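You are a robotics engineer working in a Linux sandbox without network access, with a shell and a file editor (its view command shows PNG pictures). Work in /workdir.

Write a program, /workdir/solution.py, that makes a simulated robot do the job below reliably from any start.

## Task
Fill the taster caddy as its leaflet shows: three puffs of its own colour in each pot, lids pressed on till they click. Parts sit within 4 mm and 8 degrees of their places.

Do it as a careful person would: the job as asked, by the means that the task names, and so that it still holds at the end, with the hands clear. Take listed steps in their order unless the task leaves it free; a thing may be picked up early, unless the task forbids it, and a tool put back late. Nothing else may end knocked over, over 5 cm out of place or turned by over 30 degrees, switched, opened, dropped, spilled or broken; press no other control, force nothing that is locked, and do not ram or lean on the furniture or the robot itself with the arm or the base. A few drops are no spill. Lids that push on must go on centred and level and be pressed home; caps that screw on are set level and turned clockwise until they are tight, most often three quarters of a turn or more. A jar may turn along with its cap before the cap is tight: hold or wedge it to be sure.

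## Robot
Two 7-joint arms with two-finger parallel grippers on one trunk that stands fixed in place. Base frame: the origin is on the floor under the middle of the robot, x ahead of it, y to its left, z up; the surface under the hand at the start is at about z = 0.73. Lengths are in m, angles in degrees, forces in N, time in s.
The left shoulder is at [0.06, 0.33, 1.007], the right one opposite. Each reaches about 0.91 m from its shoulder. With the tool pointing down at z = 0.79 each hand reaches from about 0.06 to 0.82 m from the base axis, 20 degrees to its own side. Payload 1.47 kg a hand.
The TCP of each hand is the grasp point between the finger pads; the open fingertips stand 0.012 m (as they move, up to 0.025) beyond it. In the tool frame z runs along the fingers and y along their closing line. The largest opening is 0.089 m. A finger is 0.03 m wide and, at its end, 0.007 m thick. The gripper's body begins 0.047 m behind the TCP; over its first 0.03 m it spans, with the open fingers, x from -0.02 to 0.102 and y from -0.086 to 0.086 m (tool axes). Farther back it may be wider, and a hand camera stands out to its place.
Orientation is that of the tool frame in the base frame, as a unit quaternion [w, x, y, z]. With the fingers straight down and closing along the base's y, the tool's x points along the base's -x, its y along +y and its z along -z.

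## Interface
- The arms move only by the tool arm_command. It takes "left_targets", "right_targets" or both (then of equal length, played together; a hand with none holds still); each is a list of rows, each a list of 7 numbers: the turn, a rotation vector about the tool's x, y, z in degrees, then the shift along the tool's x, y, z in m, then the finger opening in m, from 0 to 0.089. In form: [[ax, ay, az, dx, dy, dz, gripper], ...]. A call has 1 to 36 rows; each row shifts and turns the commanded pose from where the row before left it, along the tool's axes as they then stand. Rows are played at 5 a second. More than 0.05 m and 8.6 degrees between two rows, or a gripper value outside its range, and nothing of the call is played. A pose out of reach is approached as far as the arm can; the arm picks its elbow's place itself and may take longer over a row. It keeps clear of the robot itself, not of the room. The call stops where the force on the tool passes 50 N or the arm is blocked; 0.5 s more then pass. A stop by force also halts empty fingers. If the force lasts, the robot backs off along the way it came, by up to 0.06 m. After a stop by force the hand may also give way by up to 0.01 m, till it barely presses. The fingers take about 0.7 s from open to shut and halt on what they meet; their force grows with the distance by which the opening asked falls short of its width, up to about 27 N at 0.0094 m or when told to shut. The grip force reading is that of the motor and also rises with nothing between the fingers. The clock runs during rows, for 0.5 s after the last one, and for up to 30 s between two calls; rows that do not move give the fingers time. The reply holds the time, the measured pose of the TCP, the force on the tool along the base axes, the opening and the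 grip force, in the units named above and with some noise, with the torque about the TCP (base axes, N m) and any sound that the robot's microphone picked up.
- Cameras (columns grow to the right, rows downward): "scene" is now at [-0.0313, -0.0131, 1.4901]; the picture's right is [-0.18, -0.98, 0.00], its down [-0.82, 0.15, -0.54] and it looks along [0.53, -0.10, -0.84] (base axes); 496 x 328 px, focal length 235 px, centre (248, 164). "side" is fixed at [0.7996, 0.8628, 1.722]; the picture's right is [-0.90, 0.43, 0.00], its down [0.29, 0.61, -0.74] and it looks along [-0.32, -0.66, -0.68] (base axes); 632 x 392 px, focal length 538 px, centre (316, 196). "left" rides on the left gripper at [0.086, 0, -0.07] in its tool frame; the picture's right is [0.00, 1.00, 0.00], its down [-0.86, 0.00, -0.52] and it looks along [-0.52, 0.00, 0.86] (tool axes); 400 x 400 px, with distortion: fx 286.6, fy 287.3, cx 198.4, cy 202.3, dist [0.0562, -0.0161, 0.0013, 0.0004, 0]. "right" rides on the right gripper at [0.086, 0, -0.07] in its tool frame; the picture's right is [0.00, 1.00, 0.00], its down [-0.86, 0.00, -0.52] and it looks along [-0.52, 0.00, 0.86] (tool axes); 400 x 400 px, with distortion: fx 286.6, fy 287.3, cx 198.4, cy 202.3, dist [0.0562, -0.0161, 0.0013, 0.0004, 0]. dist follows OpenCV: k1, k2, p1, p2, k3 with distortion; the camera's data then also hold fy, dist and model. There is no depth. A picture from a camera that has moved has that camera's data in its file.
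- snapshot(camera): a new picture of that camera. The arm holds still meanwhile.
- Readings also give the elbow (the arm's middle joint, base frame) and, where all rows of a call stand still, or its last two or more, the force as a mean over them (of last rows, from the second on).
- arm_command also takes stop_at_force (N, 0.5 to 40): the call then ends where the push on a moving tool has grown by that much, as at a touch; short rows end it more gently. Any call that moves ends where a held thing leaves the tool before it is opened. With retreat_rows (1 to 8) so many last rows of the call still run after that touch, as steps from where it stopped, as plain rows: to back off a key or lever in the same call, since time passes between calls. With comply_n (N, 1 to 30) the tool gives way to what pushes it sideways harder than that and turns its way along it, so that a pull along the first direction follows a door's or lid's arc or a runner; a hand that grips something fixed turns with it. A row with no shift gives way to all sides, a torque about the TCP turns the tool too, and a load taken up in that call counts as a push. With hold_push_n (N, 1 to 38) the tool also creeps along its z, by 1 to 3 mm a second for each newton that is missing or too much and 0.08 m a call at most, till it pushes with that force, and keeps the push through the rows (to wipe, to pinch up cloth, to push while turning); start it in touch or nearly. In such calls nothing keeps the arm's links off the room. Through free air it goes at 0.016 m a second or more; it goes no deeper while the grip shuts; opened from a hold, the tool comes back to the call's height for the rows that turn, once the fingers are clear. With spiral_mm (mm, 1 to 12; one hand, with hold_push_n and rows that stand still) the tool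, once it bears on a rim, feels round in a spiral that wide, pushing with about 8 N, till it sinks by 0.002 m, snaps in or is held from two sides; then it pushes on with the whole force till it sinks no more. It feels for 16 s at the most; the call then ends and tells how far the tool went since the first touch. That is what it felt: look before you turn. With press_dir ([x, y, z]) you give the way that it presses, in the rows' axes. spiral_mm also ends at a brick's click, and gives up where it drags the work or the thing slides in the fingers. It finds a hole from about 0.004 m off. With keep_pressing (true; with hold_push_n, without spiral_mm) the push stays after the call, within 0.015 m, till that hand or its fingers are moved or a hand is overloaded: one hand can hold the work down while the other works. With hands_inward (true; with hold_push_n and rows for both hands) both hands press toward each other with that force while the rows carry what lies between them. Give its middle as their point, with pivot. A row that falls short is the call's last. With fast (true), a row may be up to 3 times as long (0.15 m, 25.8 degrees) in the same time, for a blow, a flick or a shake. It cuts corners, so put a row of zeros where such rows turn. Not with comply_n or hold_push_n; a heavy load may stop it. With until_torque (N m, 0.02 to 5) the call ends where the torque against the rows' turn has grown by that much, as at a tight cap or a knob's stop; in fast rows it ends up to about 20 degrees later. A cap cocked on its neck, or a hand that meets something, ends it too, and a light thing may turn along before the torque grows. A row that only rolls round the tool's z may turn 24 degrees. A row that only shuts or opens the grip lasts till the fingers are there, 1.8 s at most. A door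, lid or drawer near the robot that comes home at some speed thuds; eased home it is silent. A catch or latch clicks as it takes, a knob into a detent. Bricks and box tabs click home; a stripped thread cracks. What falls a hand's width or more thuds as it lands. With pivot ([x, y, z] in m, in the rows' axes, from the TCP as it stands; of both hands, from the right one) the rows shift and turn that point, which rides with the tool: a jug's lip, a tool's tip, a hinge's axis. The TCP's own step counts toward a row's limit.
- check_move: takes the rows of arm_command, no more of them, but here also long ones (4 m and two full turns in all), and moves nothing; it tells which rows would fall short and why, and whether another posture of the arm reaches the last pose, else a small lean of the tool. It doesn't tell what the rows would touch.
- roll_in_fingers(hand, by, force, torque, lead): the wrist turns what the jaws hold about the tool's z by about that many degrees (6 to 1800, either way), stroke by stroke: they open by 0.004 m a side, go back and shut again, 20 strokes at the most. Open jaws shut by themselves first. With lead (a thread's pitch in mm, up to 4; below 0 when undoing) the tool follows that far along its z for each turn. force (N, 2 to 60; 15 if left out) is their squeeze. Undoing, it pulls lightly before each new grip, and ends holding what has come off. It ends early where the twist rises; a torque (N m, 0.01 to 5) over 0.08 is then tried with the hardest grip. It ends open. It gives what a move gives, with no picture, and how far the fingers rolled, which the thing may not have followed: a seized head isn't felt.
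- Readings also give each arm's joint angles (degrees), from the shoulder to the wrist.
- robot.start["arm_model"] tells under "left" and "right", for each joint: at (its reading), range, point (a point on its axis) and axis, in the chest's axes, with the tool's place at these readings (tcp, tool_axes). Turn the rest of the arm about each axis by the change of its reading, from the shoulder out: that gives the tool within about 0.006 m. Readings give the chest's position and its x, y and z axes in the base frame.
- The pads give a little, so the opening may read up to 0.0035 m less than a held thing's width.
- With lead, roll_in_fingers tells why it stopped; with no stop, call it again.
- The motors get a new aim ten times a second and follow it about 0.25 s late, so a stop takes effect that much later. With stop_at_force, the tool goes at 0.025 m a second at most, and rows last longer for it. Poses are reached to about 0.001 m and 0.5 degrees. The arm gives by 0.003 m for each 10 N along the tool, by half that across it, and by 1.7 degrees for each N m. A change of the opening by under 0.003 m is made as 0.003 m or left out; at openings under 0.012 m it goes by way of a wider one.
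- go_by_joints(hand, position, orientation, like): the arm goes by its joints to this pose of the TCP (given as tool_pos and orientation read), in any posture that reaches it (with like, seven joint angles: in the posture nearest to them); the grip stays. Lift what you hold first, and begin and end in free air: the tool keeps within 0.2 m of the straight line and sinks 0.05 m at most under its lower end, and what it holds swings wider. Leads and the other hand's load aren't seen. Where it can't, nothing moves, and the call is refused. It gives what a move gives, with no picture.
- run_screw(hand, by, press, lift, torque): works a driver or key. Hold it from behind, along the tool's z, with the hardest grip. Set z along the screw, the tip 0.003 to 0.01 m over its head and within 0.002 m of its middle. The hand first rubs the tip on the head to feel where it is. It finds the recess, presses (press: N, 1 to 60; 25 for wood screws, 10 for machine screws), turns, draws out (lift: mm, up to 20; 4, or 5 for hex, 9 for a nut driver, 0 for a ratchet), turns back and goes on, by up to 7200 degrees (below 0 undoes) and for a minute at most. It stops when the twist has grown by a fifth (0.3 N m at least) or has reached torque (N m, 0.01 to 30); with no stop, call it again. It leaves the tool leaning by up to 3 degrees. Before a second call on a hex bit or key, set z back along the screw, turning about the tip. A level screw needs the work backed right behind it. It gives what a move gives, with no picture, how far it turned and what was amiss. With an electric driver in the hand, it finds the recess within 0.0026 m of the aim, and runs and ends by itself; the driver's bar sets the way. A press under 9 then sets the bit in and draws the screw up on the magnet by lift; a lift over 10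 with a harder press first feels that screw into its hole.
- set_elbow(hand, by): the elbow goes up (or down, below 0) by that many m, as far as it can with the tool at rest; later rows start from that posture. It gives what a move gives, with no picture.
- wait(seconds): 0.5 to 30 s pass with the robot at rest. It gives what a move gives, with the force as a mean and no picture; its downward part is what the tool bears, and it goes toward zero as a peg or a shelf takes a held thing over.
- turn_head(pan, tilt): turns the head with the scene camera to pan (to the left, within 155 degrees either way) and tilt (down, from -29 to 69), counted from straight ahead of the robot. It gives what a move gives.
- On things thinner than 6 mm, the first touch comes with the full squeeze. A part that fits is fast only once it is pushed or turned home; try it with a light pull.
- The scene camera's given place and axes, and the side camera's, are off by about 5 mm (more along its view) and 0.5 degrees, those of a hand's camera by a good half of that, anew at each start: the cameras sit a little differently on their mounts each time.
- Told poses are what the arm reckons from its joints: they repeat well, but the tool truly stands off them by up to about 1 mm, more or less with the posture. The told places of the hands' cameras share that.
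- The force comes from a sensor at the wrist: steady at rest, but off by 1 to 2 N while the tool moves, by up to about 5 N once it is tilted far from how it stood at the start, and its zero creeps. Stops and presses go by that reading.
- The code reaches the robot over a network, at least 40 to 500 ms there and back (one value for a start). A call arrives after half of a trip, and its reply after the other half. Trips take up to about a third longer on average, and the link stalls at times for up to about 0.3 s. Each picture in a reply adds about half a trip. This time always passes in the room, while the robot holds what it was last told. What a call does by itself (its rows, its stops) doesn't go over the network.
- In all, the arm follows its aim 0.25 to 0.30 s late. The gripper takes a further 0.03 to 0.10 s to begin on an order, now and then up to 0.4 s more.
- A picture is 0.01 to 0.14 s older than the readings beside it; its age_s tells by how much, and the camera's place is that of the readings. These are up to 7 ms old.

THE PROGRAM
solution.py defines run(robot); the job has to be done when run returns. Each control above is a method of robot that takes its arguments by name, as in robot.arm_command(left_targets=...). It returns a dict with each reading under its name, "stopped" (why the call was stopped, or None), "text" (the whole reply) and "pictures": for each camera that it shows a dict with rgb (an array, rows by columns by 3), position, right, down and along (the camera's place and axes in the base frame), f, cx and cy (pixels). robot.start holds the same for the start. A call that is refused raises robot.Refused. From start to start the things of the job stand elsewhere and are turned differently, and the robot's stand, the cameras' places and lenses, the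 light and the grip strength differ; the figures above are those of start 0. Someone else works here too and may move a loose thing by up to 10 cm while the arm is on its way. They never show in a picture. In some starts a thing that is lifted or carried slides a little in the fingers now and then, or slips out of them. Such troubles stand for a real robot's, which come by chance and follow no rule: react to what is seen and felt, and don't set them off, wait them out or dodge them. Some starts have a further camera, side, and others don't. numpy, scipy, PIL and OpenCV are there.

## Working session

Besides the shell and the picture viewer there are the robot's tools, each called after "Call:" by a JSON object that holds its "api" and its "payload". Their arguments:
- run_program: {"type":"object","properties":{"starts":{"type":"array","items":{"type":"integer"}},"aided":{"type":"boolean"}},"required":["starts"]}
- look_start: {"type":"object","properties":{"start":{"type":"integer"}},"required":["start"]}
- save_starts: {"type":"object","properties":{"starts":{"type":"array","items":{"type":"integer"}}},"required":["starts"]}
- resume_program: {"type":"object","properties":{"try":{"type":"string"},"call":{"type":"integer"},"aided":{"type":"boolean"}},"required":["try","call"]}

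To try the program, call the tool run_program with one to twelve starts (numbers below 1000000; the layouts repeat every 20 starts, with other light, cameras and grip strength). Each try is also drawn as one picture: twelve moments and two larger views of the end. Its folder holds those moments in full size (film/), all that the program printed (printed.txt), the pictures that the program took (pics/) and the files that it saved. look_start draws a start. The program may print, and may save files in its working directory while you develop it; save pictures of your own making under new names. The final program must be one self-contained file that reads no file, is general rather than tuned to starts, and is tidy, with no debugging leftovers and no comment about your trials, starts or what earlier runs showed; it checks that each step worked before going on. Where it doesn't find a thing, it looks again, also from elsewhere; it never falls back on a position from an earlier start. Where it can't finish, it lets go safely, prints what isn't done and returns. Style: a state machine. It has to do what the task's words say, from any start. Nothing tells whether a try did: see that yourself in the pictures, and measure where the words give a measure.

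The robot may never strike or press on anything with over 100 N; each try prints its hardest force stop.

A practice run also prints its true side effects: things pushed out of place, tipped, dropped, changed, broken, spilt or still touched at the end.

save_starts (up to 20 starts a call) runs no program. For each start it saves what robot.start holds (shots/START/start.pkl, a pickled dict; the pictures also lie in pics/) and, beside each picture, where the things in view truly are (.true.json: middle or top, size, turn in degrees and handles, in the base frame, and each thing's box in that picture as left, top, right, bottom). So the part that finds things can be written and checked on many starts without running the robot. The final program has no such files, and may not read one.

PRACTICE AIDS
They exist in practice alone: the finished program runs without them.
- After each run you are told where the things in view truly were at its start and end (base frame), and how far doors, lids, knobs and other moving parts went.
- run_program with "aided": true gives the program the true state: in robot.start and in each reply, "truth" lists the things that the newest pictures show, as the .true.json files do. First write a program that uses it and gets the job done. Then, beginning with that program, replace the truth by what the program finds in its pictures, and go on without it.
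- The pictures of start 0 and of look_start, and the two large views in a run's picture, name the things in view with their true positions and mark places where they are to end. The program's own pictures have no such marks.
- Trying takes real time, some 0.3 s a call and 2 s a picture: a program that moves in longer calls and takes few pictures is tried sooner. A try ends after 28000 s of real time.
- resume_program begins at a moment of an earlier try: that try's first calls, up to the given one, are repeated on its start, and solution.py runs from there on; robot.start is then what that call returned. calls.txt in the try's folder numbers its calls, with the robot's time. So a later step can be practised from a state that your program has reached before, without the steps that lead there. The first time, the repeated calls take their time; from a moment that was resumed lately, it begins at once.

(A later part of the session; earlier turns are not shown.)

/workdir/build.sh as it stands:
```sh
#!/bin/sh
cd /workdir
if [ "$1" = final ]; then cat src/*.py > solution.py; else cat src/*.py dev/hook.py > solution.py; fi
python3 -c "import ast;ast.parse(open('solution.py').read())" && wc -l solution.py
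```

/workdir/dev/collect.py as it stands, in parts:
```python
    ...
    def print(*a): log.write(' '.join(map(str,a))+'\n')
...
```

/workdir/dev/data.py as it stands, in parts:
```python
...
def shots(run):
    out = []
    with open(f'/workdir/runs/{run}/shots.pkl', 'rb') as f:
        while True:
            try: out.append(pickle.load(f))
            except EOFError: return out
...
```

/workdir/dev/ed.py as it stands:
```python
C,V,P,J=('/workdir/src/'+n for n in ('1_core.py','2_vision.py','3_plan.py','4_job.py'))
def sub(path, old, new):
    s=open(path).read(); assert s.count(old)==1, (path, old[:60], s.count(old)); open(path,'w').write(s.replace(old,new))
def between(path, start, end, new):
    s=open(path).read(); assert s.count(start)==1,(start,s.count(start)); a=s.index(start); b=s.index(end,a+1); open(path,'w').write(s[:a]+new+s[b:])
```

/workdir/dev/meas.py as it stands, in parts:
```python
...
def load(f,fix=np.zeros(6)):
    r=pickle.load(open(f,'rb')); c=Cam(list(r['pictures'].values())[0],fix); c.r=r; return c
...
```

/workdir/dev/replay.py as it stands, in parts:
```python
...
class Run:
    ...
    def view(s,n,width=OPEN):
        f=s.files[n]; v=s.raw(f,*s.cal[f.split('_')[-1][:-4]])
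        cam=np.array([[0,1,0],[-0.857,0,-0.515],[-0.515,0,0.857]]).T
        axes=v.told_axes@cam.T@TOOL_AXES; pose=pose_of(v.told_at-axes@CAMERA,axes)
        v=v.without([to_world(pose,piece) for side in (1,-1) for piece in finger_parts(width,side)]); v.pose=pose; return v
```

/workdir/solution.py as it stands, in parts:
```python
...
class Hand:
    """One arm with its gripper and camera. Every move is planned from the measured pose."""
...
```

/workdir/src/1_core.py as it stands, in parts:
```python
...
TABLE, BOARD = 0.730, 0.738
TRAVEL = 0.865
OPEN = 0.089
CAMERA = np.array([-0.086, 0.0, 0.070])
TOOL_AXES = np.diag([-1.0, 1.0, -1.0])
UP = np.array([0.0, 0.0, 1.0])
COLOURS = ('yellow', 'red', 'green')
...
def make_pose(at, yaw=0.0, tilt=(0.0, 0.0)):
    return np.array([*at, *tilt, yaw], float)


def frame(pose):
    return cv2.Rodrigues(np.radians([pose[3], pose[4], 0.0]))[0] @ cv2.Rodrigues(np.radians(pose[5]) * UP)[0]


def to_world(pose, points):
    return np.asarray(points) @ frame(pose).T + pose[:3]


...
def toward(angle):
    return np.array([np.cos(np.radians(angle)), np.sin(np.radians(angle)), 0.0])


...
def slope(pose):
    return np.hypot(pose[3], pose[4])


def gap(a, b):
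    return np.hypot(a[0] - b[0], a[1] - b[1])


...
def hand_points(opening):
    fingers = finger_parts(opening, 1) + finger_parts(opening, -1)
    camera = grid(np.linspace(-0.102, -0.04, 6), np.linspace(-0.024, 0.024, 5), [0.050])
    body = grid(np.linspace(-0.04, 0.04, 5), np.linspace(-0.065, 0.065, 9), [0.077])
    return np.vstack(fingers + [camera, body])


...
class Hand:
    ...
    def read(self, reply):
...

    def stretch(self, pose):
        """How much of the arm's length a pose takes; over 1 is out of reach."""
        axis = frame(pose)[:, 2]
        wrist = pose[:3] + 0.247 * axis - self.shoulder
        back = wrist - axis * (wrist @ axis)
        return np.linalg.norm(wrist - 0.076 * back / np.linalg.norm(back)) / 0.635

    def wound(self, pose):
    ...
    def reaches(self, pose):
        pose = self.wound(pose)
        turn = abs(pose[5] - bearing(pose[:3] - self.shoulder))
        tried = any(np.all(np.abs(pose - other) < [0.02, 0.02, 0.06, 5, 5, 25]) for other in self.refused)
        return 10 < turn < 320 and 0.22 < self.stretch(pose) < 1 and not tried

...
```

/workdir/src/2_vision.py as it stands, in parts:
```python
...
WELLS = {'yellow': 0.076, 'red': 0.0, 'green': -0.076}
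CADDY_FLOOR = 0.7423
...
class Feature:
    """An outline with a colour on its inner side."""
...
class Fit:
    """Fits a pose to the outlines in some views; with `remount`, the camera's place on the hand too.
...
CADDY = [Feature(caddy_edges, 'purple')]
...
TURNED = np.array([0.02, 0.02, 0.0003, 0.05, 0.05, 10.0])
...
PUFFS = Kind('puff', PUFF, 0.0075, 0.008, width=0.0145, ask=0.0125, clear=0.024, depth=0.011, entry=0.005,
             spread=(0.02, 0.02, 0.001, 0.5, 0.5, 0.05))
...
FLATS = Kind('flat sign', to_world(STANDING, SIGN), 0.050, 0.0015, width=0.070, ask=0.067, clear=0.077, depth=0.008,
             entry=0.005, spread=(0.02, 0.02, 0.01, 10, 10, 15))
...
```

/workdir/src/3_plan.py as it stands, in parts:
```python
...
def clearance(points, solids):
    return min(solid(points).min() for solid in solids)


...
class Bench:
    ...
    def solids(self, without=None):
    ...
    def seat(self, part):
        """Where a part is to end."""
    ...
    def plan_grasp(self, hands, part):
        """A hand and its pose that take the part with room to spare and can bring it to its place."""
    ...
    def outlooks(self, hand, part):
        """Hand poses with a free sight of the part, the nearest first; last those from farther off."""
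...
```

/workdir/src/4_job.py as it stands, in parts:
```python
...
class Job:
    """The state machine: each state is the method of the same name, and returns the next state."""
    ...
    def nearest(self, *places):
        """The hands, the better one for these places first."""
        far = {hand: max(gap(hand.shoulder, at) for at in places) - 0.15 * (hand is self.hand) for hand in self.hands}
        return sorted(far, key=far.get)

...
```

View /tmp/v/m.png

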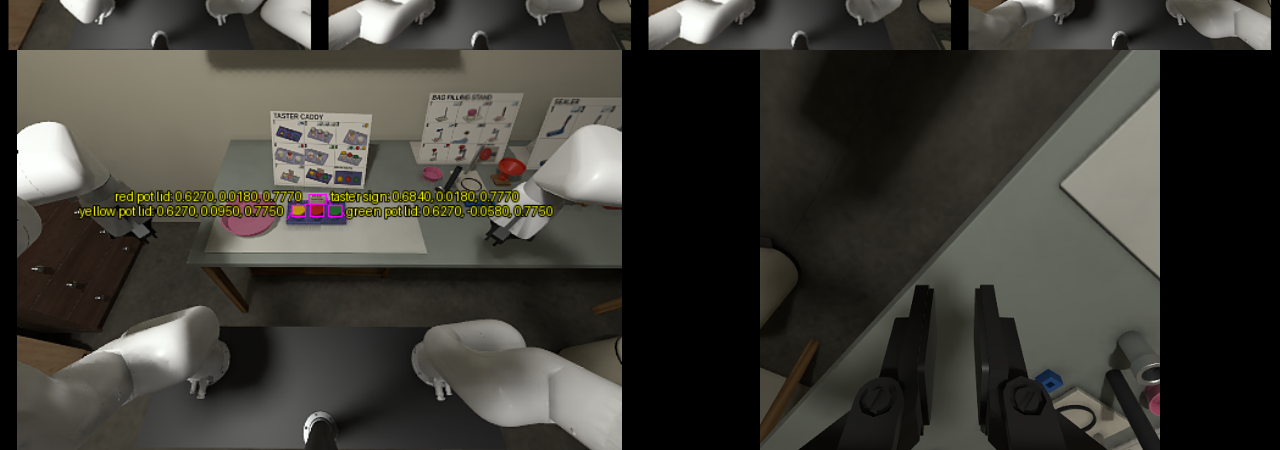

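```bash
cd /workdir; cat > /tmp/t5.py <<'E'
exec(open('dev/replay.py').read())
R=Run('034_start114'); print(R.caddy)
W={658:.068,661:.068,709:.0567,722:.068,725:.068,761:.003,797:.016,811:.003,853:.016,600:.068,603:.068,647:0.0567}
for ns in ((600,603),(647,),(658,661),(709,),(722,725),(761,),(797,),(811,),(853,)):
    vs=[R.view(n,W[n]) for n in ns]
    cf=Fit(CADDY,vs,R.caddy,TURNED,0.006); s=f'{ns} caddy {(cf.pose[:2]*1e3).round(1)} {cf.pose[5]:.1f} {cf.support.round(1)}'
    for c in COLOURS:
        g=make_pose(to_world(cf.pose,[0,WELLS[c],0.0337]))
        f=Fit([Feature(crown,c)],vs,g,(0.001,0.001,0.004,3,3,0.05),0.004)
        if f.count.sum()>30: s+=f'\n     {c} {((f.pose-g)[:2]*1e3).round(1)} z {f.pose[2]:.4f} tilt {f.pose[3:5].round(1)} {f.support.round(2)}'
    print(s)
E
python3 /tmp/t5.py
```

```text
[0.62647389 0.01959609 0.7423     0.         0.         0.01333889]
(600, 603) caddy [626.5  19.3] 0.2 [0.9 0.9]
     yellow [-0.1  0.3] z 0.7763 tilt [-0.9 -0.5] [1. 1.]
(647,) caddy [626.8  18.1] -0.2 [0.8]
(658, 661) caddy [626.9  18.9] 0.1 [0.9 0.9]
     yellow [-0.7  1. ] z 0.7766 tilt [-1.1  0.3] [1. 1.]
     red [0.4 0.2] z 0.7779 tilt [-0.8  0.5] [1. 1.]
(709,) caddy [627.5  18.9] -0.3 [0.9]
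(722, 725) caddy [627.3  19.1] 0.1 [0.9 0.9]
     red [-1.4 -0.2] z 0.7785 tilt [-0.8  0.4] [1. 1.]
     green [-0.8 -0.2] z 0.7782 tilt [-0.4  0.2] [0.98 1.  ]
(761,) caddy [627.1  15.7] 0.6 [0.9]
     red [0.3 1.1] z 0.7801 tilt [-0.4  0.9] [0.89]
(797,) caddy [627.8  17.4] -0.3 [0.6]
     yellow [-1.4  2.3] z 0.7768 tilt [0.4 1. ] [1.]
     red [-1.   0.3] z 0.7779 tilt [1.3 0.5] [1.]
     green [-0.6 -0.1] z 0.7764 tilt [ 1.5 -0.2] [1.]
(811,) caddy [627.5  19.6] 0.3 [1.]
     red [-0.4 -0.4] z 0.7778 tilt [-0.   1.2] [0.89]
(853,) caddy [627.5  17.8] 0.3 [0.7]
     yellow [-0.7  0.4] z 0.7752 tilt [-1.1 -0.2] [1.]
     red [-0.6 -0.2] z 0.7766 tilt [-1.4  1. ] [1.]
     green [-1.  -0.4] z 0.7756 tilt [ 0.2 -0.4] [1.]
```

```bash
cd /workdir; cat runs/*/log.txt | grep heard | sed 's/^\[[^]]*\] *//' | sort | uniq -c | sort -rn | head -20; python3 - <<'E'
import glob,re
# number of calls between feel and click, from dev logs
for f in sorted(glob.glob('/workdir/runs/03[0-3]*/log.txt'))[:14]:
    L=open(f).read().split('\n'); J={int(l.split()[0]):l for l in open(f.replace('log.txt','joints.txt'))}
    out=[]
    for i,l in enumerate(L):
        if 'heard' in l and 'snap' in l:
            c=int(l[1:].split()[0]); p=[k for k in L[:i] if 'feel' in k][-1]; c0=int(p[1:].split()[0])
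            fz=lambda c: float(J[c].rstrip(']\n').split(',')[-1]); z=lambda c: float(J[c].split(']')[0].split(',')[-1])
            out.append(f"n{c-c0} f{fz(c-1):.0f}>{fz(c):.0f} z0 {z(c0):.4f} dz{(z(c)-z(c-1))*1e3:.1f} z {z(c):.4f}")
    print(f.split('/')[-2],' | '.join(out))
E
```

```text
    212 heard snap
      8 heard thud
030_start10 n5 f14>18 z0 0.8074 dz-1.0 z 0.8053 | n7 f20>20 z0 0.8067 dz-0.9 z 0.8046 | n5 f14>16 z0 0.8067 dz-0.9 z 0.8048
030_start11 n8 f20>22 z0 0.8071 dz-0.9 z 0.8050 | n5 f13>15 z0 0.8072 dz-0.9 z 0.8053 | n6 f21>22 z0 0.8069 dz-1.0 z 0.8048
030_start15 n4 f13>16 z0 0.8068 dz-1.2 z 0.8048 | n6 f19>21 z0 0.8067 dz-0.9 z 0.8046 | n5 f16>18 z0 0.8069 dz-1.3 z 0.8044
030_start17 n6 f19>20 z0 0.8067 dz-1.1 z 0.8047 | n5 f14>17 z0 0.8069 dz-1.0 z 0.8048 | n5 f16>17 z0 0.8070 dz-0.9 z 0.8050
030_start18 n5 f15>19 z0 0.8067 dz-1.0 z 0.8047 | n5 f14>17 z0 0.8068 dz-1.0 z 0.8049 | n5 f14>18 z0 0.8069 dz-1.1 z 0.8047
030_start42 n5 f12>14 z0 0.8058 dz-1.0 z 0.8039 | n5 f14>16 z0 0.8057 dz-1.1 z 0.8038 | n6 f17>19 z0 0.8060 dz-0.9 z 0.8040
030_start44 n7 f23>24 z0 0.8068 dz-1.0 z 0.8043 | n7 f19>21 z0 0.8075 dz-0.9 z 0.8054 | n7 f21>23 z0 0.8074 dz-0.9 z 0.8053
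030_start46 n3 f11>18 z0 0.8070 dz-1.2 z 0.8048 | n5 f17>22 z0 0.8073 dz-1.6 z 0.8046 | n5 f14>17 z0 0.8070 dz-1.0 z 0.8050
030_start48 n7 f19>21 z0 0.8067 dz-0.8 z 0.8048 | n5 f14>16 z0 0.8071 dz-1.2 z 0.8048 | n6 f20>22 z0 0.8070 dz-1.0 z 0.8046
030_start49 n6 f17>18 z0 0.8070 dz-1.2 z 0.8045 | n6 f19>21 z0 0.8069 dz-0.9 z 0.8046 | n6 f20>23 z0 0.8069 dz-0.7 z 0.8046
031_start20 n5 f13>16 z0 0.8065 dz-1.1 z 0.8048 | n5 f15>18 z0 0.8069 dz-1.1 z 0.8048 | n5 f16>18 z0 0.8070 dz-0.9 z 0.8047
031_start21 n7 f18>20 z0 0.8080 dz-1.3 z 0.8058 | n6 f16>18 z0 0.8080 dz-1.0 z 0.8056 | n7 f19>21 z0 0.8080 dz-1.2 z 0.8057
031_start24 n5 f16>20 z0 0.8070 dz-1.1 z 0.8049 | n8 f21>24 z0 0.8062 dz-1.1 z 0.8040 | n5 f14>17 z0 0.8065 dz-1.2 z 0.8042
031_start26 n3 f13>13 z0 0.8071 dz-1.3 z 0.8048 | n6 f21>26 z0 0.8070 dz-0.9 z 0.8047 | n7 f21>23 z0 0.8077 dz-0.8 z 0.8051
```

```bash
cd /workdir; cat > dev/exp6.py <<'E'


def run(robot):
    np.set_printoptions(suppress=True, linewidth=200)
    hand = Hand(robot, 'right')
    print(hand.pose.round(4), hand.force, hand.width, robot.start.get('heard'))
    print(robot.start['text'][-420:])
    robot.snapshot(camera='right')
E
./build.sh final; cat dev/exp6.py >> solution.py; cat runs/037_start114/calls.txt | head -3;  cat runs/037_start114/calls.txt | wc -l; sed -n 612,634p runs/037_start114/calls.txt | awk '{printf "%s:%s:%s ", $1,$2,substr($4,1,4)}'
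```

```text
1696 solution.py
1 3.0 s arm_command
2 5.9 s arm_command
3 7.1 s turn_head
709
612:787.5:chec 613:790.8:arm_ 614:791.7:arm_ 615:792.5:arm_ 616:793.4:arm_ 617:794.3:arm_ 618:796.8:arm_ 619:797.6:arm_ 620:798.5:arm_ 621:799.3:arm_ 622:800.2:arm_ 623:801.6:arm_ 624:803.1:arm_ 625:804.5:arm_ 626:805.4:arm_ 627:806.2:arm_ 628:807.1:arm_ 629:807.9:arm_ 630:808.8:arm_ 631:809.3:arm_ 632:810.6:arm_ 633:810.8:chec 634:813.9:arm_ 
```

Call:
{"api": "resume_program", "payload": {"try": "034_start114", "call": 632, "aided": false}}

```text
start 114: the program ran to its end; ended at 811 s after 1 calls; force stops 0; side effects: none; picture: runs/038_start114/film.png
truly, at the start (base frame, m): cheese pot middle [0.554, -0.421, 0.754], turned 130.0 degrees; cheese puff middle [0.59, 0.357, 0.75], turned 48.0 degrees; cheese puff middle [0.549, 0.305, 0.75], turned -173.0 degrees; cheese puff middle [0.617, 0.319, 0.75], turned 59.0 degrees; chilli pot middle [0.437, -0.32, 0.755], turned 176.0 degrees; chilli puff middle [0.581, 0.292, 0.75], turned 155.0 degrees; chilli puff middle [0.564, 0.247, 0.75], turned 119.0 degrees; chilli puff middle [0.622, 0.275, 0.75], turned -62.0 degrees; seaweed pot middle [0.55, -0.323, 0.756], turned 85.0 degrees; seaweed puff middle [0.651, 0.344, 0.75], turned 173.0 degrees; seaweed puff middle [0.671, 0.284, 0.75], turned 153.0 degrees; seaweed puff middle [0.63, 0.233, 0.75], turned -161.0 degrees; taster sign middle [0.724, -0.23, 0.773], turned -90.0 degrees; yellow pot lid middle [0.454, -0.107, 0.743], turned -102.0 degrees; red pot lid middle [0.713, -0.368, 0.743], turned -166.0 degrees; green pot lid middle [0.633, -0.345, 0.743], turned -90.0 degrees
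truly, at the end (base frame, m): cheese pot middle [0.626, 0.097, 0.76], turned -141.0 degrees; chilli pot middle [0.626, 0.02, 0.76], turned -154.0 degrees; seaweed pot middle [0.626, -0.055, 0.76], turned 111.0 degrees; seaweed puff middle [0.638, -0.05, 0.754], turned 151.0 degrees; seaweed puff middle [0.617, -0.061, 0.754], turned -6.0 degrees; seaweed puff middle [0.621, -0.045, 0.754], turned 87.0 degrees; taster sign middle [0.725, -0.23, 0.773], turned -90.0 degrees; yellow pot lid middle [0.626, 0.097, 0.775], turned -73.0 degrees; red pot lid middle [0.626, 0.02, 0.775], turned -137.0 degrees; green pot lid middle [0.633, -0.345, 0.743], turned -90.0 degrees; taster caddy middle [0.639, 0.02, 0.748], turned -90.0 degrees; white work board middle [0.608, 0.02, 0.742], turned -90.0 degrees; taster leaflet middle [0.907, 0.005, 0.863], turned -94.0 degrees; shallow pink bowl middle [0.608, 0.295, 0.76], turned -90.0 degrees
[  0.6267   0.0194   0.8179  -0.1468  -0.0685 -39.9858] [0.4 0.5 0.1] 0.0163 None
t_finger_force: 0.1
right_joint angles: [28.6, 48.1, 4.7, 71.1, -4.1, 61.0, -106.2]
right_elbow: [0.28, -0.2051, 1.1639]
right joints allow a turn about the tool's z of: [300.0, -80.0]
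chest position: [-0.0001, -0.0, 1.0068]
chest axes: [[1.0, 0.0, 0.0], [0.0, 1.0, 0.0], [0.0, 0.0, 1.0]]
head pan, tilt: [0.0, 57.1]
stopped in row 3 (right hand): the held thing left the tool; the commanded pose is now the measured one
```

Call:
{"api": "resume_program", "payload": {"try": "034_start114", "call": 624, "aided": false}}

```text
start 114: the program ran to its end; ended at 801 s after 1 calls; force stops 0; side effects: taster lid chilli is still touched; picture: runs/039_start114/film.png
truly, at the start (base frame, m): cheese pot middle [0.554, -0.421, 0.754], turned 130.0 degrees; cheese puff middle [0.59, 0.357, 0.75], turned 48.0 degrees; cheese puff middle [0.549, 0.305, 0.75], turned -173.0 degrees; cheese puff middle [0.617, 0.319, 0.75], turned 59.0 degrees; chilli pot middle [0.437, -0.32, 0.755], turned 176.0 degrees; chilli puff middle [0.581, 0.292, 0.75], turned 155.0 degrees; chilli puff middle [0.564, 0.247, 0.75], turned 119.0 degrees; chilli puff middle [0.622, 0.275, 0.75], turned -62.0 degrees; seaweed pot middle [0.55, -0.323, 0.756], turned 85.0 degrees; seaweed puff middle [0.651, 0.344, 0.75], turned 173.0 degrees; seaweed puff middle [0.671, 0.284, 0.75], turned 153.0 degrees; seaweed puff middle [0.63, 0.233, 0.75], turned -161.0 degrees; taster sign middle [0.724, -0.23, 0.773], turned -90.0 degrees; yellow pot lid middle [0.454, -0.107, 0.743], turned -102.0 degrees; red pot lid middle [0.713, -0.368, 0.743], turned -166.0 degrees; green pot lid middle [0.633, -0.345, 0.743], turned -90.0 degrees
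truly, at the end (base frame, m): cheese pot middle [0.625, 0.096, 0.76], turned -141.0 degrees; chilli pot middle [0.628, 0.02, 0.759], turned -153.0 degrees; seaweed pot middle [0.625, -0.055, 0.76], turned 111.0 degrees; seaweed puff middle [0.637, -0.051, 0.754], turned 151.0 degrees; seaweed puff middle [0.616, -0.061, 0.754], turned -6.0 degrees; seaweed puff middle [0.62, -0.046, 0.754], turned 87.0 degrees; taster sign middle [0.724, -0.23, 0.773], turned -90.0 degrees; yellow pot lid middle [0.625, 0.096, 0.775], turned -73.0 degrees; red pot lid middle [0.628, 0.02, 0.776], turned -137.0 degrees; green pot lid middle [0.633, -0.345, 0.743], turned -90.0 degrees; taster caddy middle [0.638, 0.02, 0.748], turned -90.0 degrees; white work board middle [0.608, 0.02, 0.742], turned -90.0 degrees; taster leaflet middle [0.907, 0.005, 0.863], turned -94.0 degrees; shallow pink bowl middle [0.608, 0.295, 0.76], turned -90.0 degrees
[  0.628    0.0201   0.8069   0.3528  -0.3718 -39.8781] [-3.  -1.9 19.3] 0.0167 None
[-3.0, -1.9, 19.3]
right_torque: [-0.17, 0.24, -0.04]
right_gripper_width: 0.0167
right_finger_force: 1.3
right_joint angles: [28.8, 48.9, 4.2, 71.8, -3.6, 58.9, -106.6]
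right_elbow: [0.282, -0.2041, 1.1599]
right joints allow a turn about the tool's z of: [310.0, -80.0]
chest position: [-0.0005, -0.0001, 1.0068]
chest axes: [[1.0, 0.0, 0.0005], [0.0, 1.0, 0.0001], [-0.0005, -0.0001, 1.0]]
head pan, tilt: [0.0, 57.1]
```

```bash
cd /workdir; cat dev/exp5.py; cat dev/sum.sh; cat dev/reach.py; grep -n "red pot" runs/033_start14/log.txt | head -30; grep -n "check" runs/033_start14/log.txt | head
```

```text
# ---- experiment: corner grips for lids
_run = run
def run(robot):
    choose, plain = Job.choose, grips
    def choose2(job):
        for p in job.bench.puffs:
            if not p.placed: p.placed, p.pose = True, None
        return choose(job)
    order = {'yellow': (-35, -28), 'red': (-21, 14, -28), 'green': (14, -28)}
    def grips2(part):
        return [corner_grip(LIDS, p) for p in order[part.colour]] + plain(part) if part.kind is LIDS else plain(part)
    Job.choose = choose2; globals()['grips'] = grips2
    _run(robot)
#!/bin/sh
# summary of runs: dev/sum.sh 018
for d in /workdir/runs/$1_*; do echo "== $(basename $d) $(tail -1 $d/log.txt | cut -c1-60)"; grep -E '!!|MOVED|stopped|   check|Traceback|Error|heard' $d/log.txt | grep -v 'heard snap' | grep -v '^.[0-9][0-9] .*check' | grep -v 'caddy is filled' | cut -c1-${2:-170} | head -${3:-14}; done
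import json,sys,multiprocessing as mp
exec(open('/workdir/dev/data.py').read())
N={'cheese pot':0,'chilli pot':1,'seaweed pot':2,'yellow pot lid':12,'red pot lid':13,'green pot lid':14,'taster sign':15}
def one(args):
    s,seed=args; rng=np.random.default_rng(seed*20+s); T={}
    for f in glob.glob(f'/workdir/shots/{s}/pics/*.true.json'):
        for a in json.load(open(f))['things']:
            if a['name'] in N: T[N[a['name']]]=np.array(a['centre'])
    if len(T)<7: return []
    out=[]
    for k in (0,1,2,12,13,14):
        j=Job(FakeRobot); b=j.bench; b.board=b.caddy=make_pose([*(T[15][:2]-[0.098,-0.25]),CADDY_FLOOR]); b.bowl=make_pose([*(b.caddy[:2]+[-0.018,0.275]),BOARD])
        b.leaflet=make_pose([0.19,0,TABLE-CADDY_FLOOR])
        for i,c in T.items(): b.parts[i].pose=make_pose(c,-90*(i==15))
        b.holder=b.sign.pose
        for i in T:
            if i<k: b.parts[i].pose=b.seat(b.parts[i]); b.parts[i].placed=True
        p=b.parts[k]; at=T[k]+rng.uniform(0.06,0.1)*toward(rng.uniform(0,360))
        at[2]=b.floor(at[None])[0]+p.kind.half; p.pose=make_pose(at)
        x,y,_=to_local(b.caddy,at); (x0,x1),(y0,y1)=BOARD_SIZE; d,way=max((x-x1,0),(x0-x,180),(y0-y,270)); R=p.kind.radius if k>3 else 0.022
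        if 0<d<R:
            t=np.degrees(np.arctan(0.008/(R+d))); p.pose=make_pose([*at[:2],TABLE+R*np.sin(np.radians(t))+p.kind.half*np.cos(np.radians(t))],0,t*toward(way+90)[:2]); at=p.pose[:3]
        ring=to_world(p.pose,circle(p.kind.radius+0.003,0))
        if b.floor(ring).max()>BOARD or clearance(ring,[b.behind()]+b.solids(p)[2:])<0.003: continue
        if to_local(b.caddy,at)[0]<-0.25: continue
        hand,g=b.plan_grasp(j.nearest(p.pose,b.caddy),p); h=j.nearest(p.pose)[0]
        O=b.outlooks(h,p); spread=max([abs(wrap(a[5]-c[5])) for a in O for c in O],default=-1)
        out.append((s,p.kind.name,at.round(3).tolist(),round(float(gap(at,h.shoulder)),3),None if g is None else round(slope(g)),round(spread),round(float(clearance(ring,b.solids(p))),3),round(slope(p.pose))))
    return out
if __name__=='__main__':
    with mp.Pool(2) as pool: R=sum(pool.map(one,[(s,k) for s in range(20) for k in range(int(sys.argv[1]))]),[])
    print(len(R),'cases;',sum(r[4] is None for r in R),'without a grip;',sum(r[5]<56 for r in R),'without two outlooks')
    for r in sorted(R,key=lambda r:-r[3]):
        if r[4] is None or r[5]<56 or r[4]>24: print(r)
14:[122 213s] locate the red pot -> GRASP #30 at [ 0.4367 -0.3205  0.7554] err [-0.3 -0.5  0.4] tilt 22/22
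16:[136 235s] grasp the red pot -> CARRY #30  right hand [ -0. -22. -70.] w 0.0487 hold [  0.    0.  -27.7] [0.2 0.3 0. ]
18:[137 235s] !! CARRY, the red pot: the arm does not get to its place
19:[137 235s] recover the red pot -> CARRY #30 
21:[138 235s] !! CARRY, the red pot: the arm does not get to its place
22:[138 235s] recover the red pot -> PUT_BACK #30 
24:[143 246s] put_back the red pot -> LOCATE #30 
25:[149 255s] locate the red pot -> GRASP #32 at [ 0.4366 -0.3208  0.7553] err [-0.4  0.2  0.3] tilt 22/22
27:[164 279s] grasp the red pot -> CARRY #32  right hand [  1. -22. -70.] w 0.0487 hold [  0.3   0.  -27.5] [-0.2 -0.   0. ]
28:[167 284s] carry the red pot -> INSERT #33 at [0.626  0.0198 0.7819] err [-0.   0.8 -0.1] tilt 0/1 right hand [ 0.  0. -1.] w 0.0487 hold [  0.3   0.  -27.5] [-0.2 -0.   0. ]
30:[174 297s] insert the red pot -> CHECK #33 
31:[174 297s] check the red pot -> LOCATE #33 at [0.6255 0.0201 0.7601] err [ -0.5   1.1 -21.9] tilt 0/1
32:[180 305s] locate the red pot -> CHOOSE #35 at [0.6251 0.0197 0.7603] err [ 0.1 -0.3  0.3] tilt 1/0
2:[17 30s]    check left hand would fall short: row 4 (row 4: the arm is stretched; short by 0.018 m and 0.0 degrees; no clear posture reaches the last pose from here; it does with the tool turned by [-4.0, -14.0, -3.0] degrees about the base axes)
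3:[32 59s]    check right hand would fall short: row 4 (row 4: the arm is stretched; short by 0.039 m and 0.0 degrees; no clear posture reaches the last pose from here; it does with the tool turned by [26.0, -15.0, 0.0] degrees about the base axes)
12:[110 195s] check the yellow pot -> LOCATE #26 at [0.6256 0.0961 0.76  ] err [ -1.4   0.1 -22. ] tilt 0/1
17:[137 235s]    check right hand would fall short: row 2, 3 (row 2: the arm is stretched; short by 0.085 m and 8.0 degrees; another posture of the arm reaches the last pose)
20:[138 235s]    check right hand would fall short: row 2, 3 (row 2: the arm is stretched; short by 0.087 m and 5.0 degrees; another posture of the arm reaches the last pose)
31:[174 297s] check the red pot -> LOCATE #33 at [0.6255 0.0201 0.7601] err [ -0.5   1.1 -21.9] tilt 0/1
39:[209 353s] check the green pot -> LOCATE #39 at [ 0.6254 -0.056   0.7602] err [  1.4   0.  -24.8] tilt 0/1
47:[249 414s] check the yellow lid -> LOCATE #45 at [0.6267 0.0965 0.7774] err [-21.3  56.5 -48.6] tilt 0/36
58:[304 506s] check the red lid -> LOCATE #51 at [0.6254 0.0202 0.7777] err [-37.6  45.2 -48.3] tilt 0/24
69:[358 588s] check the green lid -> LOCATE #57 at [ 0.626  -0.0557  0.7778] err [-32.   26.3 -51.2] tilt 0/11
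```

```bash
cd /workdir; awk '$1>=120 && $1<=168' runs/033_start14/joints.txt | cut -c1-130; python3 - <<'E'
import pickle
s=pickle.load(open('/workdir/shots/14/start.pkl','rb')); print(s['arm_model']['right'])
E
```

```text
121 a right [0.4492, -0.275, 0.8489] [46.0, 2.3, -31.2, 135.1, -16.7, 52.6, -48.8] 0.0608 0.0 [0.8, 0.5, -0.6]
123 a right [0.4492, -0.2749, 0.8489] [46.0, 2.3, -31.2, 135.1, -16.8, 52.6, -48.8] 0.0608 0.1 [0.8, 0.1, -0.6]
125 a right [0.4119, -0.3267, 0.8235] [31.3, -16.4, -43.3, 165.6, -56.5, 8.5, -67.9] 0.0608 0.2 [0.4, 0.2, 0.6]
126 a right [0.4203, -0.3225, 0.7978] [29.5, -4.5, -41.9, 163.0, -60.6, -1.8, -62.0] 0.0608 0.1 [0.0, 0.4, 0.7]
127 a right [0.4212, -0.3225, 0.7979] [29.6, -4.4, -41.9, 162.9, -60.2, -1.9, -62.3] 0.0608 0.1 [0.4, 0.4, 0.8]
128 a right [0.4201, -0.3225, 0.7977] [29.4, -4.6, -41.8, 163.0, -60.8, -1.8, -61.9] 0.0608 0.1 [0.2, 0.2, 0.5]
129 a right [0.4204, -0.323, 0.798] [29.8, -4.7, -42.2, 163.1, -59.8, -1.7, -62.9] 0.0608 0.0 [0.1, 0.2, 0.5]
130 a right [0.4271, -0.3208, 0.781] [35.5, 5.5, -49.5, 156.0, -84.2, -8.9, -37.3] 0.0608 0.1 [0.5, 0.3, 0.5]
131 a right [0.427, -0.3199, 0.7812] [34.4, 5.9, -48.0, 154.2, -91.9, -8.6, -29.3] 0.0608 0.0 [0.4, 0.6, 0.5]
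132 a right [0.4271, -0.3213, 0.7795] [34.2, 6.4, -47.9, 154.0, -91.9, -8.8, -29.2] 0.0608 0.0 [0.6, 0.2, 0.4]
133 a right [0.4269, -0.3203, 0.7807] [41.3, 7.8, -54.9, 152.7, -97.1, -10.4, -23.1] 0.0608 0.1 [0.1, 0.4, 0.7]
134 a right [0.4261, -0.3203, 0.781] [41.3, 7.4, -54.8, 152.9, -97.1, -9.9, -23.2] 0.0487 9.2 [0.6, 0.5, 1.2]
135 a right [0.4261, -0.3203, 0.781] [41.3, 7.4, -54.8, 152.9, -97.1, -9.9, -23.2] 0.0487 8.5 [0.2, 0.5, 1.4]
136 a right [0.4264, -0.3199, 0.8055] [72.6, 17.9, -86.8, 148.3, -109.5, -22.8, -5.5] 0.0487 8.8 [0.4, 0.2, 0.4]
139 a right [0.4263, -0.3213, 0.8055] [73.2, 18.3, -87.3, 148.2, -109.8, -22.7, -5.1] 0.0487 9.6 [0.5, 0.1, 0.6]
140 a right [0.4264, -0.3199, 0.8054] [73.4, 18.5, -87.4, 148.2, -109.7, -22.8, -4.9] 0.0487 8.9 [0.4, 0.4, 0.2]
141 a right [0.4266, -0.3201, 0.7812] [55.8, 10.6, -69.4, 154.7, -88.4, -13.6, -30.2] 0.0487 8.5 [0.6, 0.3, 0.5]
142 a right [0.4268, -0.3201, 0.7812] [55.8, 10.6, -69.4, 154.7, -88.4, -13.6, -30.2] 0.0608 0.1 [0.7, 0.2, 0.6]
143 a right [0.4271, -0.3192, 0.8189] [46.9, -14.0, -57.4, 161.7, -62.2, 8.9, -61.3] 0.0608 0.1 [0.5, 0.2, 0.6]
145 a right [0.425, -0.2757, 0.847] [60.3, -9.4, -44.1, 146.4, -33.8, 46.2, -63.7] 0.0608 0.0 [0.7, 0.4, -0.6]
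148 a right [0.469, -0.289, 0.8478] [56.9, 13.0, -48.0, 125.9, -0.4, 59.1, -36.5] 0.0608 0.0 [0.6, 0.3, -1.1]
150 a right [0.4689, -0.289, 0.8478] [56.9, 12.9, -48.0, 125.9, -0.4, 59.1, -36.5] 0.0608 0.1 [0.7, 0.3, -1.0]
152 a right [0.4112, -0.3263, 0.8233] [41.2, -19.4, -54.9, 164.8, -61.9, 11.0, -65.3] 0.0608 0.1 [0.4, 0.3, 0.6]
153 a right [0.4202, -0.3239, 0.7981] [43.0, -5.4, -56.5, 162.7, -62.5, -1.3, -61.4] 0.0608 0.1 [0.0, 0.4, 0.8]
154 a right [0.4214, -0.3227, 0.7983] [43.3, -5.3, -56.5, 162.6, -62.1, -1.4, -61.5] 0.0608 0.0 [0.4, 0.2, 0.8]
155 a right [0.4204, -0.3237, 0.7972] [42.8, -5.0, -56.4, 162.7, -62.8, -1.8, -61.0] 0.0608 0.0 [0.3, 0.5, 0.6]
156 a right [0.4202, -0.324, 0.7981] [42.9, -5.5, -56.4, 162.7, -62.7, -1.4, -61.3] 0.0608 0.0 [0.6, 0.2, 0.7]
157 a right [0.427, -0.3205, 0.7806] [44.2, 4.3, -56.7, 160.9, -61.6, -9.7, -58.7] 0.0608 0.1 [0.5, 0.2, 0.7]
158 a right [0.4268, -0.3216, 0.7801] [44.4, 4.7, -57.2, 161.0, -61.8, -10.1, -58.7] 0.0608 0.0 [0.0, 0.2, 0.4]
159 a right [0.4265, -0.3204, 0.7803] [44.8, 4.7, -57.3, 160.9, -61.8, -10.0, -58.6] 0.0608 0.0 [0.3, 0.1, 0.5]
160 a right [0.4267, -0.3214, 0.78] [44.6, 4.7, -57.4, 161.0, -61.8, -10.1, -58.7] 0.0608 0.1 [0.4, 0.2, 0.7]
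161 a right [0.4268, -0.3201, 0.7809] [44.7, 4.2, -57.3, 161.0, -61.8, -9.7, -58.6] 0.0608 0.1 [0.1, 0.9, 0.7]
162 a right [0.4268, -0.3206, 0.7809] [43.6, 4.3, -56.4, 161.0, -61.9, -9.9, -59.3] 0.0487 8.4 [0.2, 0.0, 1.2]
163 a right [0.4268, -0.3206, 0.781] [43.6, 4.3, -56.4, 161.0, -61.9, -9.9, -59.3] 0.0487 9.3 [0.3, 0.2, 1.1]
164 a right [0.4269, -0.3209, 0.8058] [44.4, -7.8, -56.3, 162.5, -57.2, 1.2, -66.2] 0.0487 9.0 [0.3, 0.3, 0.6]
166 a right [0.6257, 0.0197, 0.8094] [46.7, 51.0, -23.5, 71.1, 20.7, 61.9, -157.9] 0.0487 8.6 [0.1, -0.1, 0.2]
168 a right [0.6258, 0.0195, 0.8094] [46.6, 51.0, -23.3, 71.2, 20.5, 61.8, -158.6] 0.0487 9.1 [0.2, 0.0, 0.1]
{'at': [83.36, -17.89, -50.36, 117.47, -14.18, 74.65, -141.74], 'range': [[-175.0, 175.0], [-116.0, 118.0], [-175.0, 175.0], [-3.0, 181.0], [-175.0, 175.0], [-95.0, 178.0], [-175.0, 175.0]], 'point': [[0.06, -0.33, 0.0], [0.06, -0.33, 0.0], [0.0496, -0.4194, 0.2788], [0.0934, -0.3924, 0.2891], [0.3802, -0.1906, 0.2707], [0.3802, -0.1906, 0.2707], [0.4398, -0.1435, 0.1737]], 'axis': [[0.0, 0.0, 1.0], [-0.9933, 0.1156, 0.0], [-0.0355, -0.3051, 0.9517], [-0.5491, 0.8016, 0.2365], [0.7572, 0.5969, -0.2652], [-0.619, 0.7854, 0.0003], [-0.0006, -0.0001, -1.0]], 'slides': [False, False, False, False, False, False, False], 'tcp': [0.4397, -0.1436, 0.0239], 'tool_axes': [[-1.0, 0.0002, 0.0006], [0.0002, 1.0, -0.0001], [-0.0006, -0.0001, -1.0]]}
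```

```bash
cd /workdir; cat > /tmp/t6.py <<'E'
exec(open('dev/data.py').read())
import ast,re
def bend(hand,pose):
    axis=frame(pose)[:,2]; wrist=pose[:3]+0.247*axis-hand.shoulder
    back=wrist-axis*(wrist@axis); w=wrist-0.076*back/np.linalg.norm(back); d=np.linalg.norm(w)
    beta=np.degrees(np.arccos(np.clip((0.351**2+d*d-0.298**2)/(2*0.351*d),-1,1)))
    return np.degrees(np.arccos(-w@axis/d))-beta
j=Job(FakeRobot); P=[]
for d in sorted(glob.glob('runs/03[013]_*')):
    if not os.path.exists(d+'/joints.txt'): continue
    J={}
    for l in open(d+'/joints.txt'):
        a=re.findall(r'\[[^\]]*\]',l); J[int(l.split()[0])]=ast.literal_eval(a[1])
    low=[c for c,q in J.items() if q[5]<12]
    print(d[5:],len(low),min(q[5] for q in J.values()),low[:6],end=' | ')
    for r in shots(d[5:]):
        c=max([k for k in J if k<r['call']],default=None)
        if r['cam']!='scene' and c: h=j.hands[r['side']=='left']; P.append((bend(h,r['pose']),J[c][5],h.stretch(r['pose'])))
P=np.array(P); print(); P=P[np.argsort(P[:,0])]
print(P[:25].round(2).tolist()); print(np.percentile(P[:,0]-P[:,1],[1,10,50,90,99]))
E
python3 /tmp/t6.py
```

```text
030_start10 30 10.4 [403, 404, 419, 420, 447, 448] | 030_start11 0 16.8 [] | 030_start15 0 20.3 [] | 030_start17 18 -2.5 [108, 109, 110, 111, 112, 113] | 030_start18 0 17.3 [] | 030_start42 0 18.8 [] | 030_start44 0 17.5 [] | 030_start46 0 19.4 [] | 030_start48 0 19.6 [] | 030_start49 0 19.4 [] | 031_start20 0 17.6 [] | 031_start21 13 -1.6 [532, 533, 534, 535, 536, 537] | 031_start24 0 20.2 [] | 031_start26 0 19.1 [] | 031_start28 0 19.4 [] | 031_start30 0 19.2 [] | 031_start35 0 12.3 [] | 031_start39 13 -1.0 [162, 163, 164, 165, 166, 167] | 033_start101 11 -6.4 [217, 219, 220, 221, 222, 223] | 033_start14 30 -22.8 [125, 126, 127, 128, 129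, 130] | 033_start19 0 17.9 [] | 033_start7 0 19.5 [] | 
[[11.39, -0.7, 0.64], [27.48, 16.5, 0.42], [28.01, 16.1, 0.48], [28.53, 19.6, 0.39], [29.24, 20.9, 0.33], [29.55, 16.8, 0.4], [29.62, 19.6, 0.4], [29.79, 43.1, 0.31], [30.14, 19.9, 0.4], [30.15, 23.6, 0.37], [30.17, 19.6, 0.39], [30.32, 17.9, 0.4], [30.34, 19.7, 0.4], [30.62, 20.5, 0.47], [30.83, 18.4, 0.41], [30.84, 20.3, 0.47], [30.9, 18.5, 0.36], [31.06, 18.8, 0.49], [31.25, 19.2, 0.53], [31.3, 19.4, 0.47], [31.37, 20.3, 0.47], [31.44, 21.3, 0.36], [31.48, 20.8, 0.39], [31.49, 19.0, 0.36], [31.54, 19.1, 0.38]]
[-2.10280015  7.07111457 11.35708013 12.66507177 12.82073723]
```

```bash
cd /workdir; cat > /tmp/e.py <<'E'
exec(open('dev/ed.py').read())
sub(C,'''    def stretch(self, pose):
        """How much of the arm's length a pose takes; over 1 is out of reach."""
        axis = frame(pose)[:, 2]
        wrist = pose[:3] + 0.247 * axis - self.shoulder
        back = wrist - axis * (wrist @ axis)
        return np.linalg.norm(wrist - 0.076 * back / np.linalg.norm(back)) / 0.635
''','''    def wrist(self, pose):
        """From the shoulder to the wrist joint, which stands off the hand's axis."""
        axis = frame(pose)[:, 2]
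        flange = pose[:3] + 0.247 * axis - self.shoulder
        back = flange - axis * (flange @ axis)
        return flange - 0.076 * back / np.linalg.norm(back)

    def stretch(self, pose):
        """How much of the arm's length a pose takes; over 1 is out of reach."""
        return np.linalg.norm(self.wrist(pose)) / 0.635

    def bend(self, pose):
        """The angle between the forearm and the hand, with the elbow up. Near zero the wrist is apt to flip."""
        wrist = self.wrist(pose)
        span = np.linalg.norm(wrist)
        forearm = np.arccos(np.clip((FOREARM ** 2 + span ** 2 - UPPER_ARM ** 2) / (2 * FOREARM * span), -1, 1))
        return np.degrees(np.arccos(-wrist @ frame(pose)[:, 2] / span) - forearm)
''')
sub(C,"return 10 < turn < 320 and 0.22 < self.stretch(pose) < 1 and not tried","return 10 < turn < 320 and not tried and 0.22 < self.stretch(pose) < 1 and self.bend(pose) > 19")
sub(C,"OPEN = 0.089\n","OPEN = 0.089\nUPPER_ARM, FOREARM = 0.298, 0.351\n")
E
python3 /tmp/e.py
cat > dev/reach2.py <<'E'
import json,sys,multiprocessing as mp
exec(open('/workdir/dev/data.py').read())
N={'cheese pot':0,'chilli pot':1,'seaweed pot':2,'yellow pot lid':12,'red pot lid':13,'green pot lid':14,'taster sign':15}
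true_bend=Hand.bend
def setup(s):
    T={}; PF=[]
    for f in glob.glob(f'/workdir/shots/{s}/pics/*.true.json'):
        for a in json.load(open(f))['things']:
            if a['name'] in N: T[N[a['name']]]=np.array(a['centre'])
            if 'puff' in a['name'] and not any(gap(a['centre'],q)<0.005 for q in PF): PF.append(np.array(a['centre']))
    if len(T)<7: return None
    j=Job(FakeRobot); b=j.bench; b.board=b.caddy=make_pose([*(T[15][:2]-[0.098,-0.25]),CADDY_FLOOR]); b.bowl=make_pose([*(b.caddy[:2]+[-0.018,0.275]),BOARD])
    b.leaflet=make_pose([0.19,0,TABLE-CADDY_FLOOR])
    for i,c in T.items(): b.parts[i].pose=make_pose(c,-90*(i==15))
    for p,c in zip(b.puffs,PF): p.pose=make_pose(c)
    b.holder=b.sign.pose
    return j,b,T
def one(s):
    rng=np.random.default_rng(s); out=[]
    if setup(s) is None: return out
    for what in ('tilt','tilt','topple','topple','flat','puffs'):
        j,b,T=setup(s); k=int(rng.integers(3))
        if what=='puffs':
            for p in b.pots.values(): p.pose=b.seat(p)
            rooms=[]
            for p in b.puffs:
                if p.pose is None: continue
                h,g=b.plan_grasp(j.nearest(p.pose,b.caddy),p); rooms.append(-1 if g is None else round(clearance(to_world(g,hand_points(PUFFS.clear)),b.solids(p))*1e3))
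            out.append((s,what,rooms,None)); continue
        p=b.parts[k]
        if what=='tilt': p.pose=make_pose(T[k],0,22*toward(rng.uniform(0,360))[:2])
        if what=='topple': p.pose=make_pose(T[k]+0.006*UP,0,85*toward(rng.uniform(0,360))[:2])
        if what=='flat':
            for q in b.parts[:15]:
                if q.kind is not PUFFS: q.pose=b.seat(q)
            p=b.sign; p.kind=FLATS; p.pose=make_pose([*(T[15][:2]+[-0.09,0]+rng.uniform(-0.03,0.03,2)),BOARD+0.0015],rng.uniform(0,360))
        r=[]
        for bend in (lambda h,p:90,true_bend):
            Hand.bend=bend; h,g=b.plan_grasp(j.nearest(p.pose,b.caddy),p); O=b.outlooks(j.nearest(p.pose)[0],p)
            r.append((None if g is None else (round(slope(g)),round(true_bend(h,g))),len(O)))
        out.append((s,what,*r))
    return out
if __name__=='__main__':
    with mp.Pool(2) as pool: R=sum(pool.map(one,range(20)),[])
    for r in R:
        if r[1]=='puffs' or r[2][0]!=r[3][0] or r[3][0] is None: print(r)
    print(len(R))
E
time python3 dev/reach2.py
```

```text
(0, 'puffs', [8, 12, 12, 11, 8, 13, 8, 9, 8], None)
(1, 'puffs', [8, 12, 12, 11, 8, 13, 7, 9, 4], None)
(2, 'topple', ((33, 17), 21), (None, 21))
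(2, 'puffs', [8, 12, 12, 11, 8, 13, 8, 9, 8], None)
(3, 'tilt', ((22, 5), 38), ((22, 49), 38))
(3, 'puffs', [8, 12, 12, 11, 8, 12, 8, 8, 8], None)
(4, 'puffs', [8, 12, 12, 11, 8, 13, 8, 9, 8], None)
(5, 'tilt', ((22, 2), 40), ((22, 69), 40))
(5, 'puffs', [8, 12, 12, 11, 8, 12, 8, 9, 8], None)
(6, 'puffs', [8, 12, 12, 11, 8, 12, 8, 8, 8], None)
(7, 'tilt', ((22, 18), 36), ((16, 20), 36))
(7, 'tilt', ((22, 12), 35), ((22, 44), 35))
(7, 'topple', ((27, 4), 40), ((33, 23), 40))
(7, 'puffs', [8, 12, 12, 11, 8, 13, 8, 9, 8], None)
(8, 'puffs', [8, 12, 12, 11, 8, 13, 8, 9, 8], None)
(9, 'tilt', ((22, 17), 34), ((22, 48), 34))
(9, 'puffs', [8, 12, 12, 11, 8, 14, 8, 9, 8], None)
(10, 'tilt', ((22, 8), 40), ((26, 76), 40))
(10, 'puffs', [8, 12, 12, 11, 8, 13, 8, 8, 8], None)
(11, 'topple', ((27, 10), 43), ((29, 22), 43))
(11, 'puffs', [8, 12, 12, 11, 8, 13, 8, 9, 8], None)
(12, 'puffs', [8, 12, 12, 11, 8, 13, 8, 9, 8], None)
(13, 'tilt', ((22, 14), 38), ((19, 24), 38))
(13, 'tilt', ((22, 6), 40), ((22, 73), 40))
(13, 'topple', ((27, -6), 43), ((27, 68), 43))
(13, 'puffs', [8, 12, 12, 11, 8, 14, 8, 9, 8], None)
(14, 'tilt', ((22, 13), 36), ((19, 22), 36))
(14, 'topple', ((27, 10), 42), ((29, 23), 42))
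(14, 'puffs', [8, 12, 12, 11, 8, 13, 8, 9, 8], None)
(15, 'tilt', ((22, 19), 37), ((17, 20), 37))
(15, 'puffs', [8, 12, 12, 11, 8, 14, 8, 9, 8], None)
(16, 'topple', ((27, 15), 42), ((29, 28), 42))
(16, 'puffs', [8, 12, 12, 11, 8, 12, 8, 8, 8], None)
(17, 'puffs', [8, 12, 12, 11, 8, 13, 8, 9, 8], None)
(18, 'topple', ((27, 7), 43), ((33, 26), 43))
(18, 'puffs', [8, 12, 12, 11, 8, 13, 8, 8, 8], None)
(19, 'puffs', [8, 12, 12, 11, 8, 13, 8, 9, 8], None)
120
real	0m21.704s
user	0m38.697s
sys	0m0.094s
```

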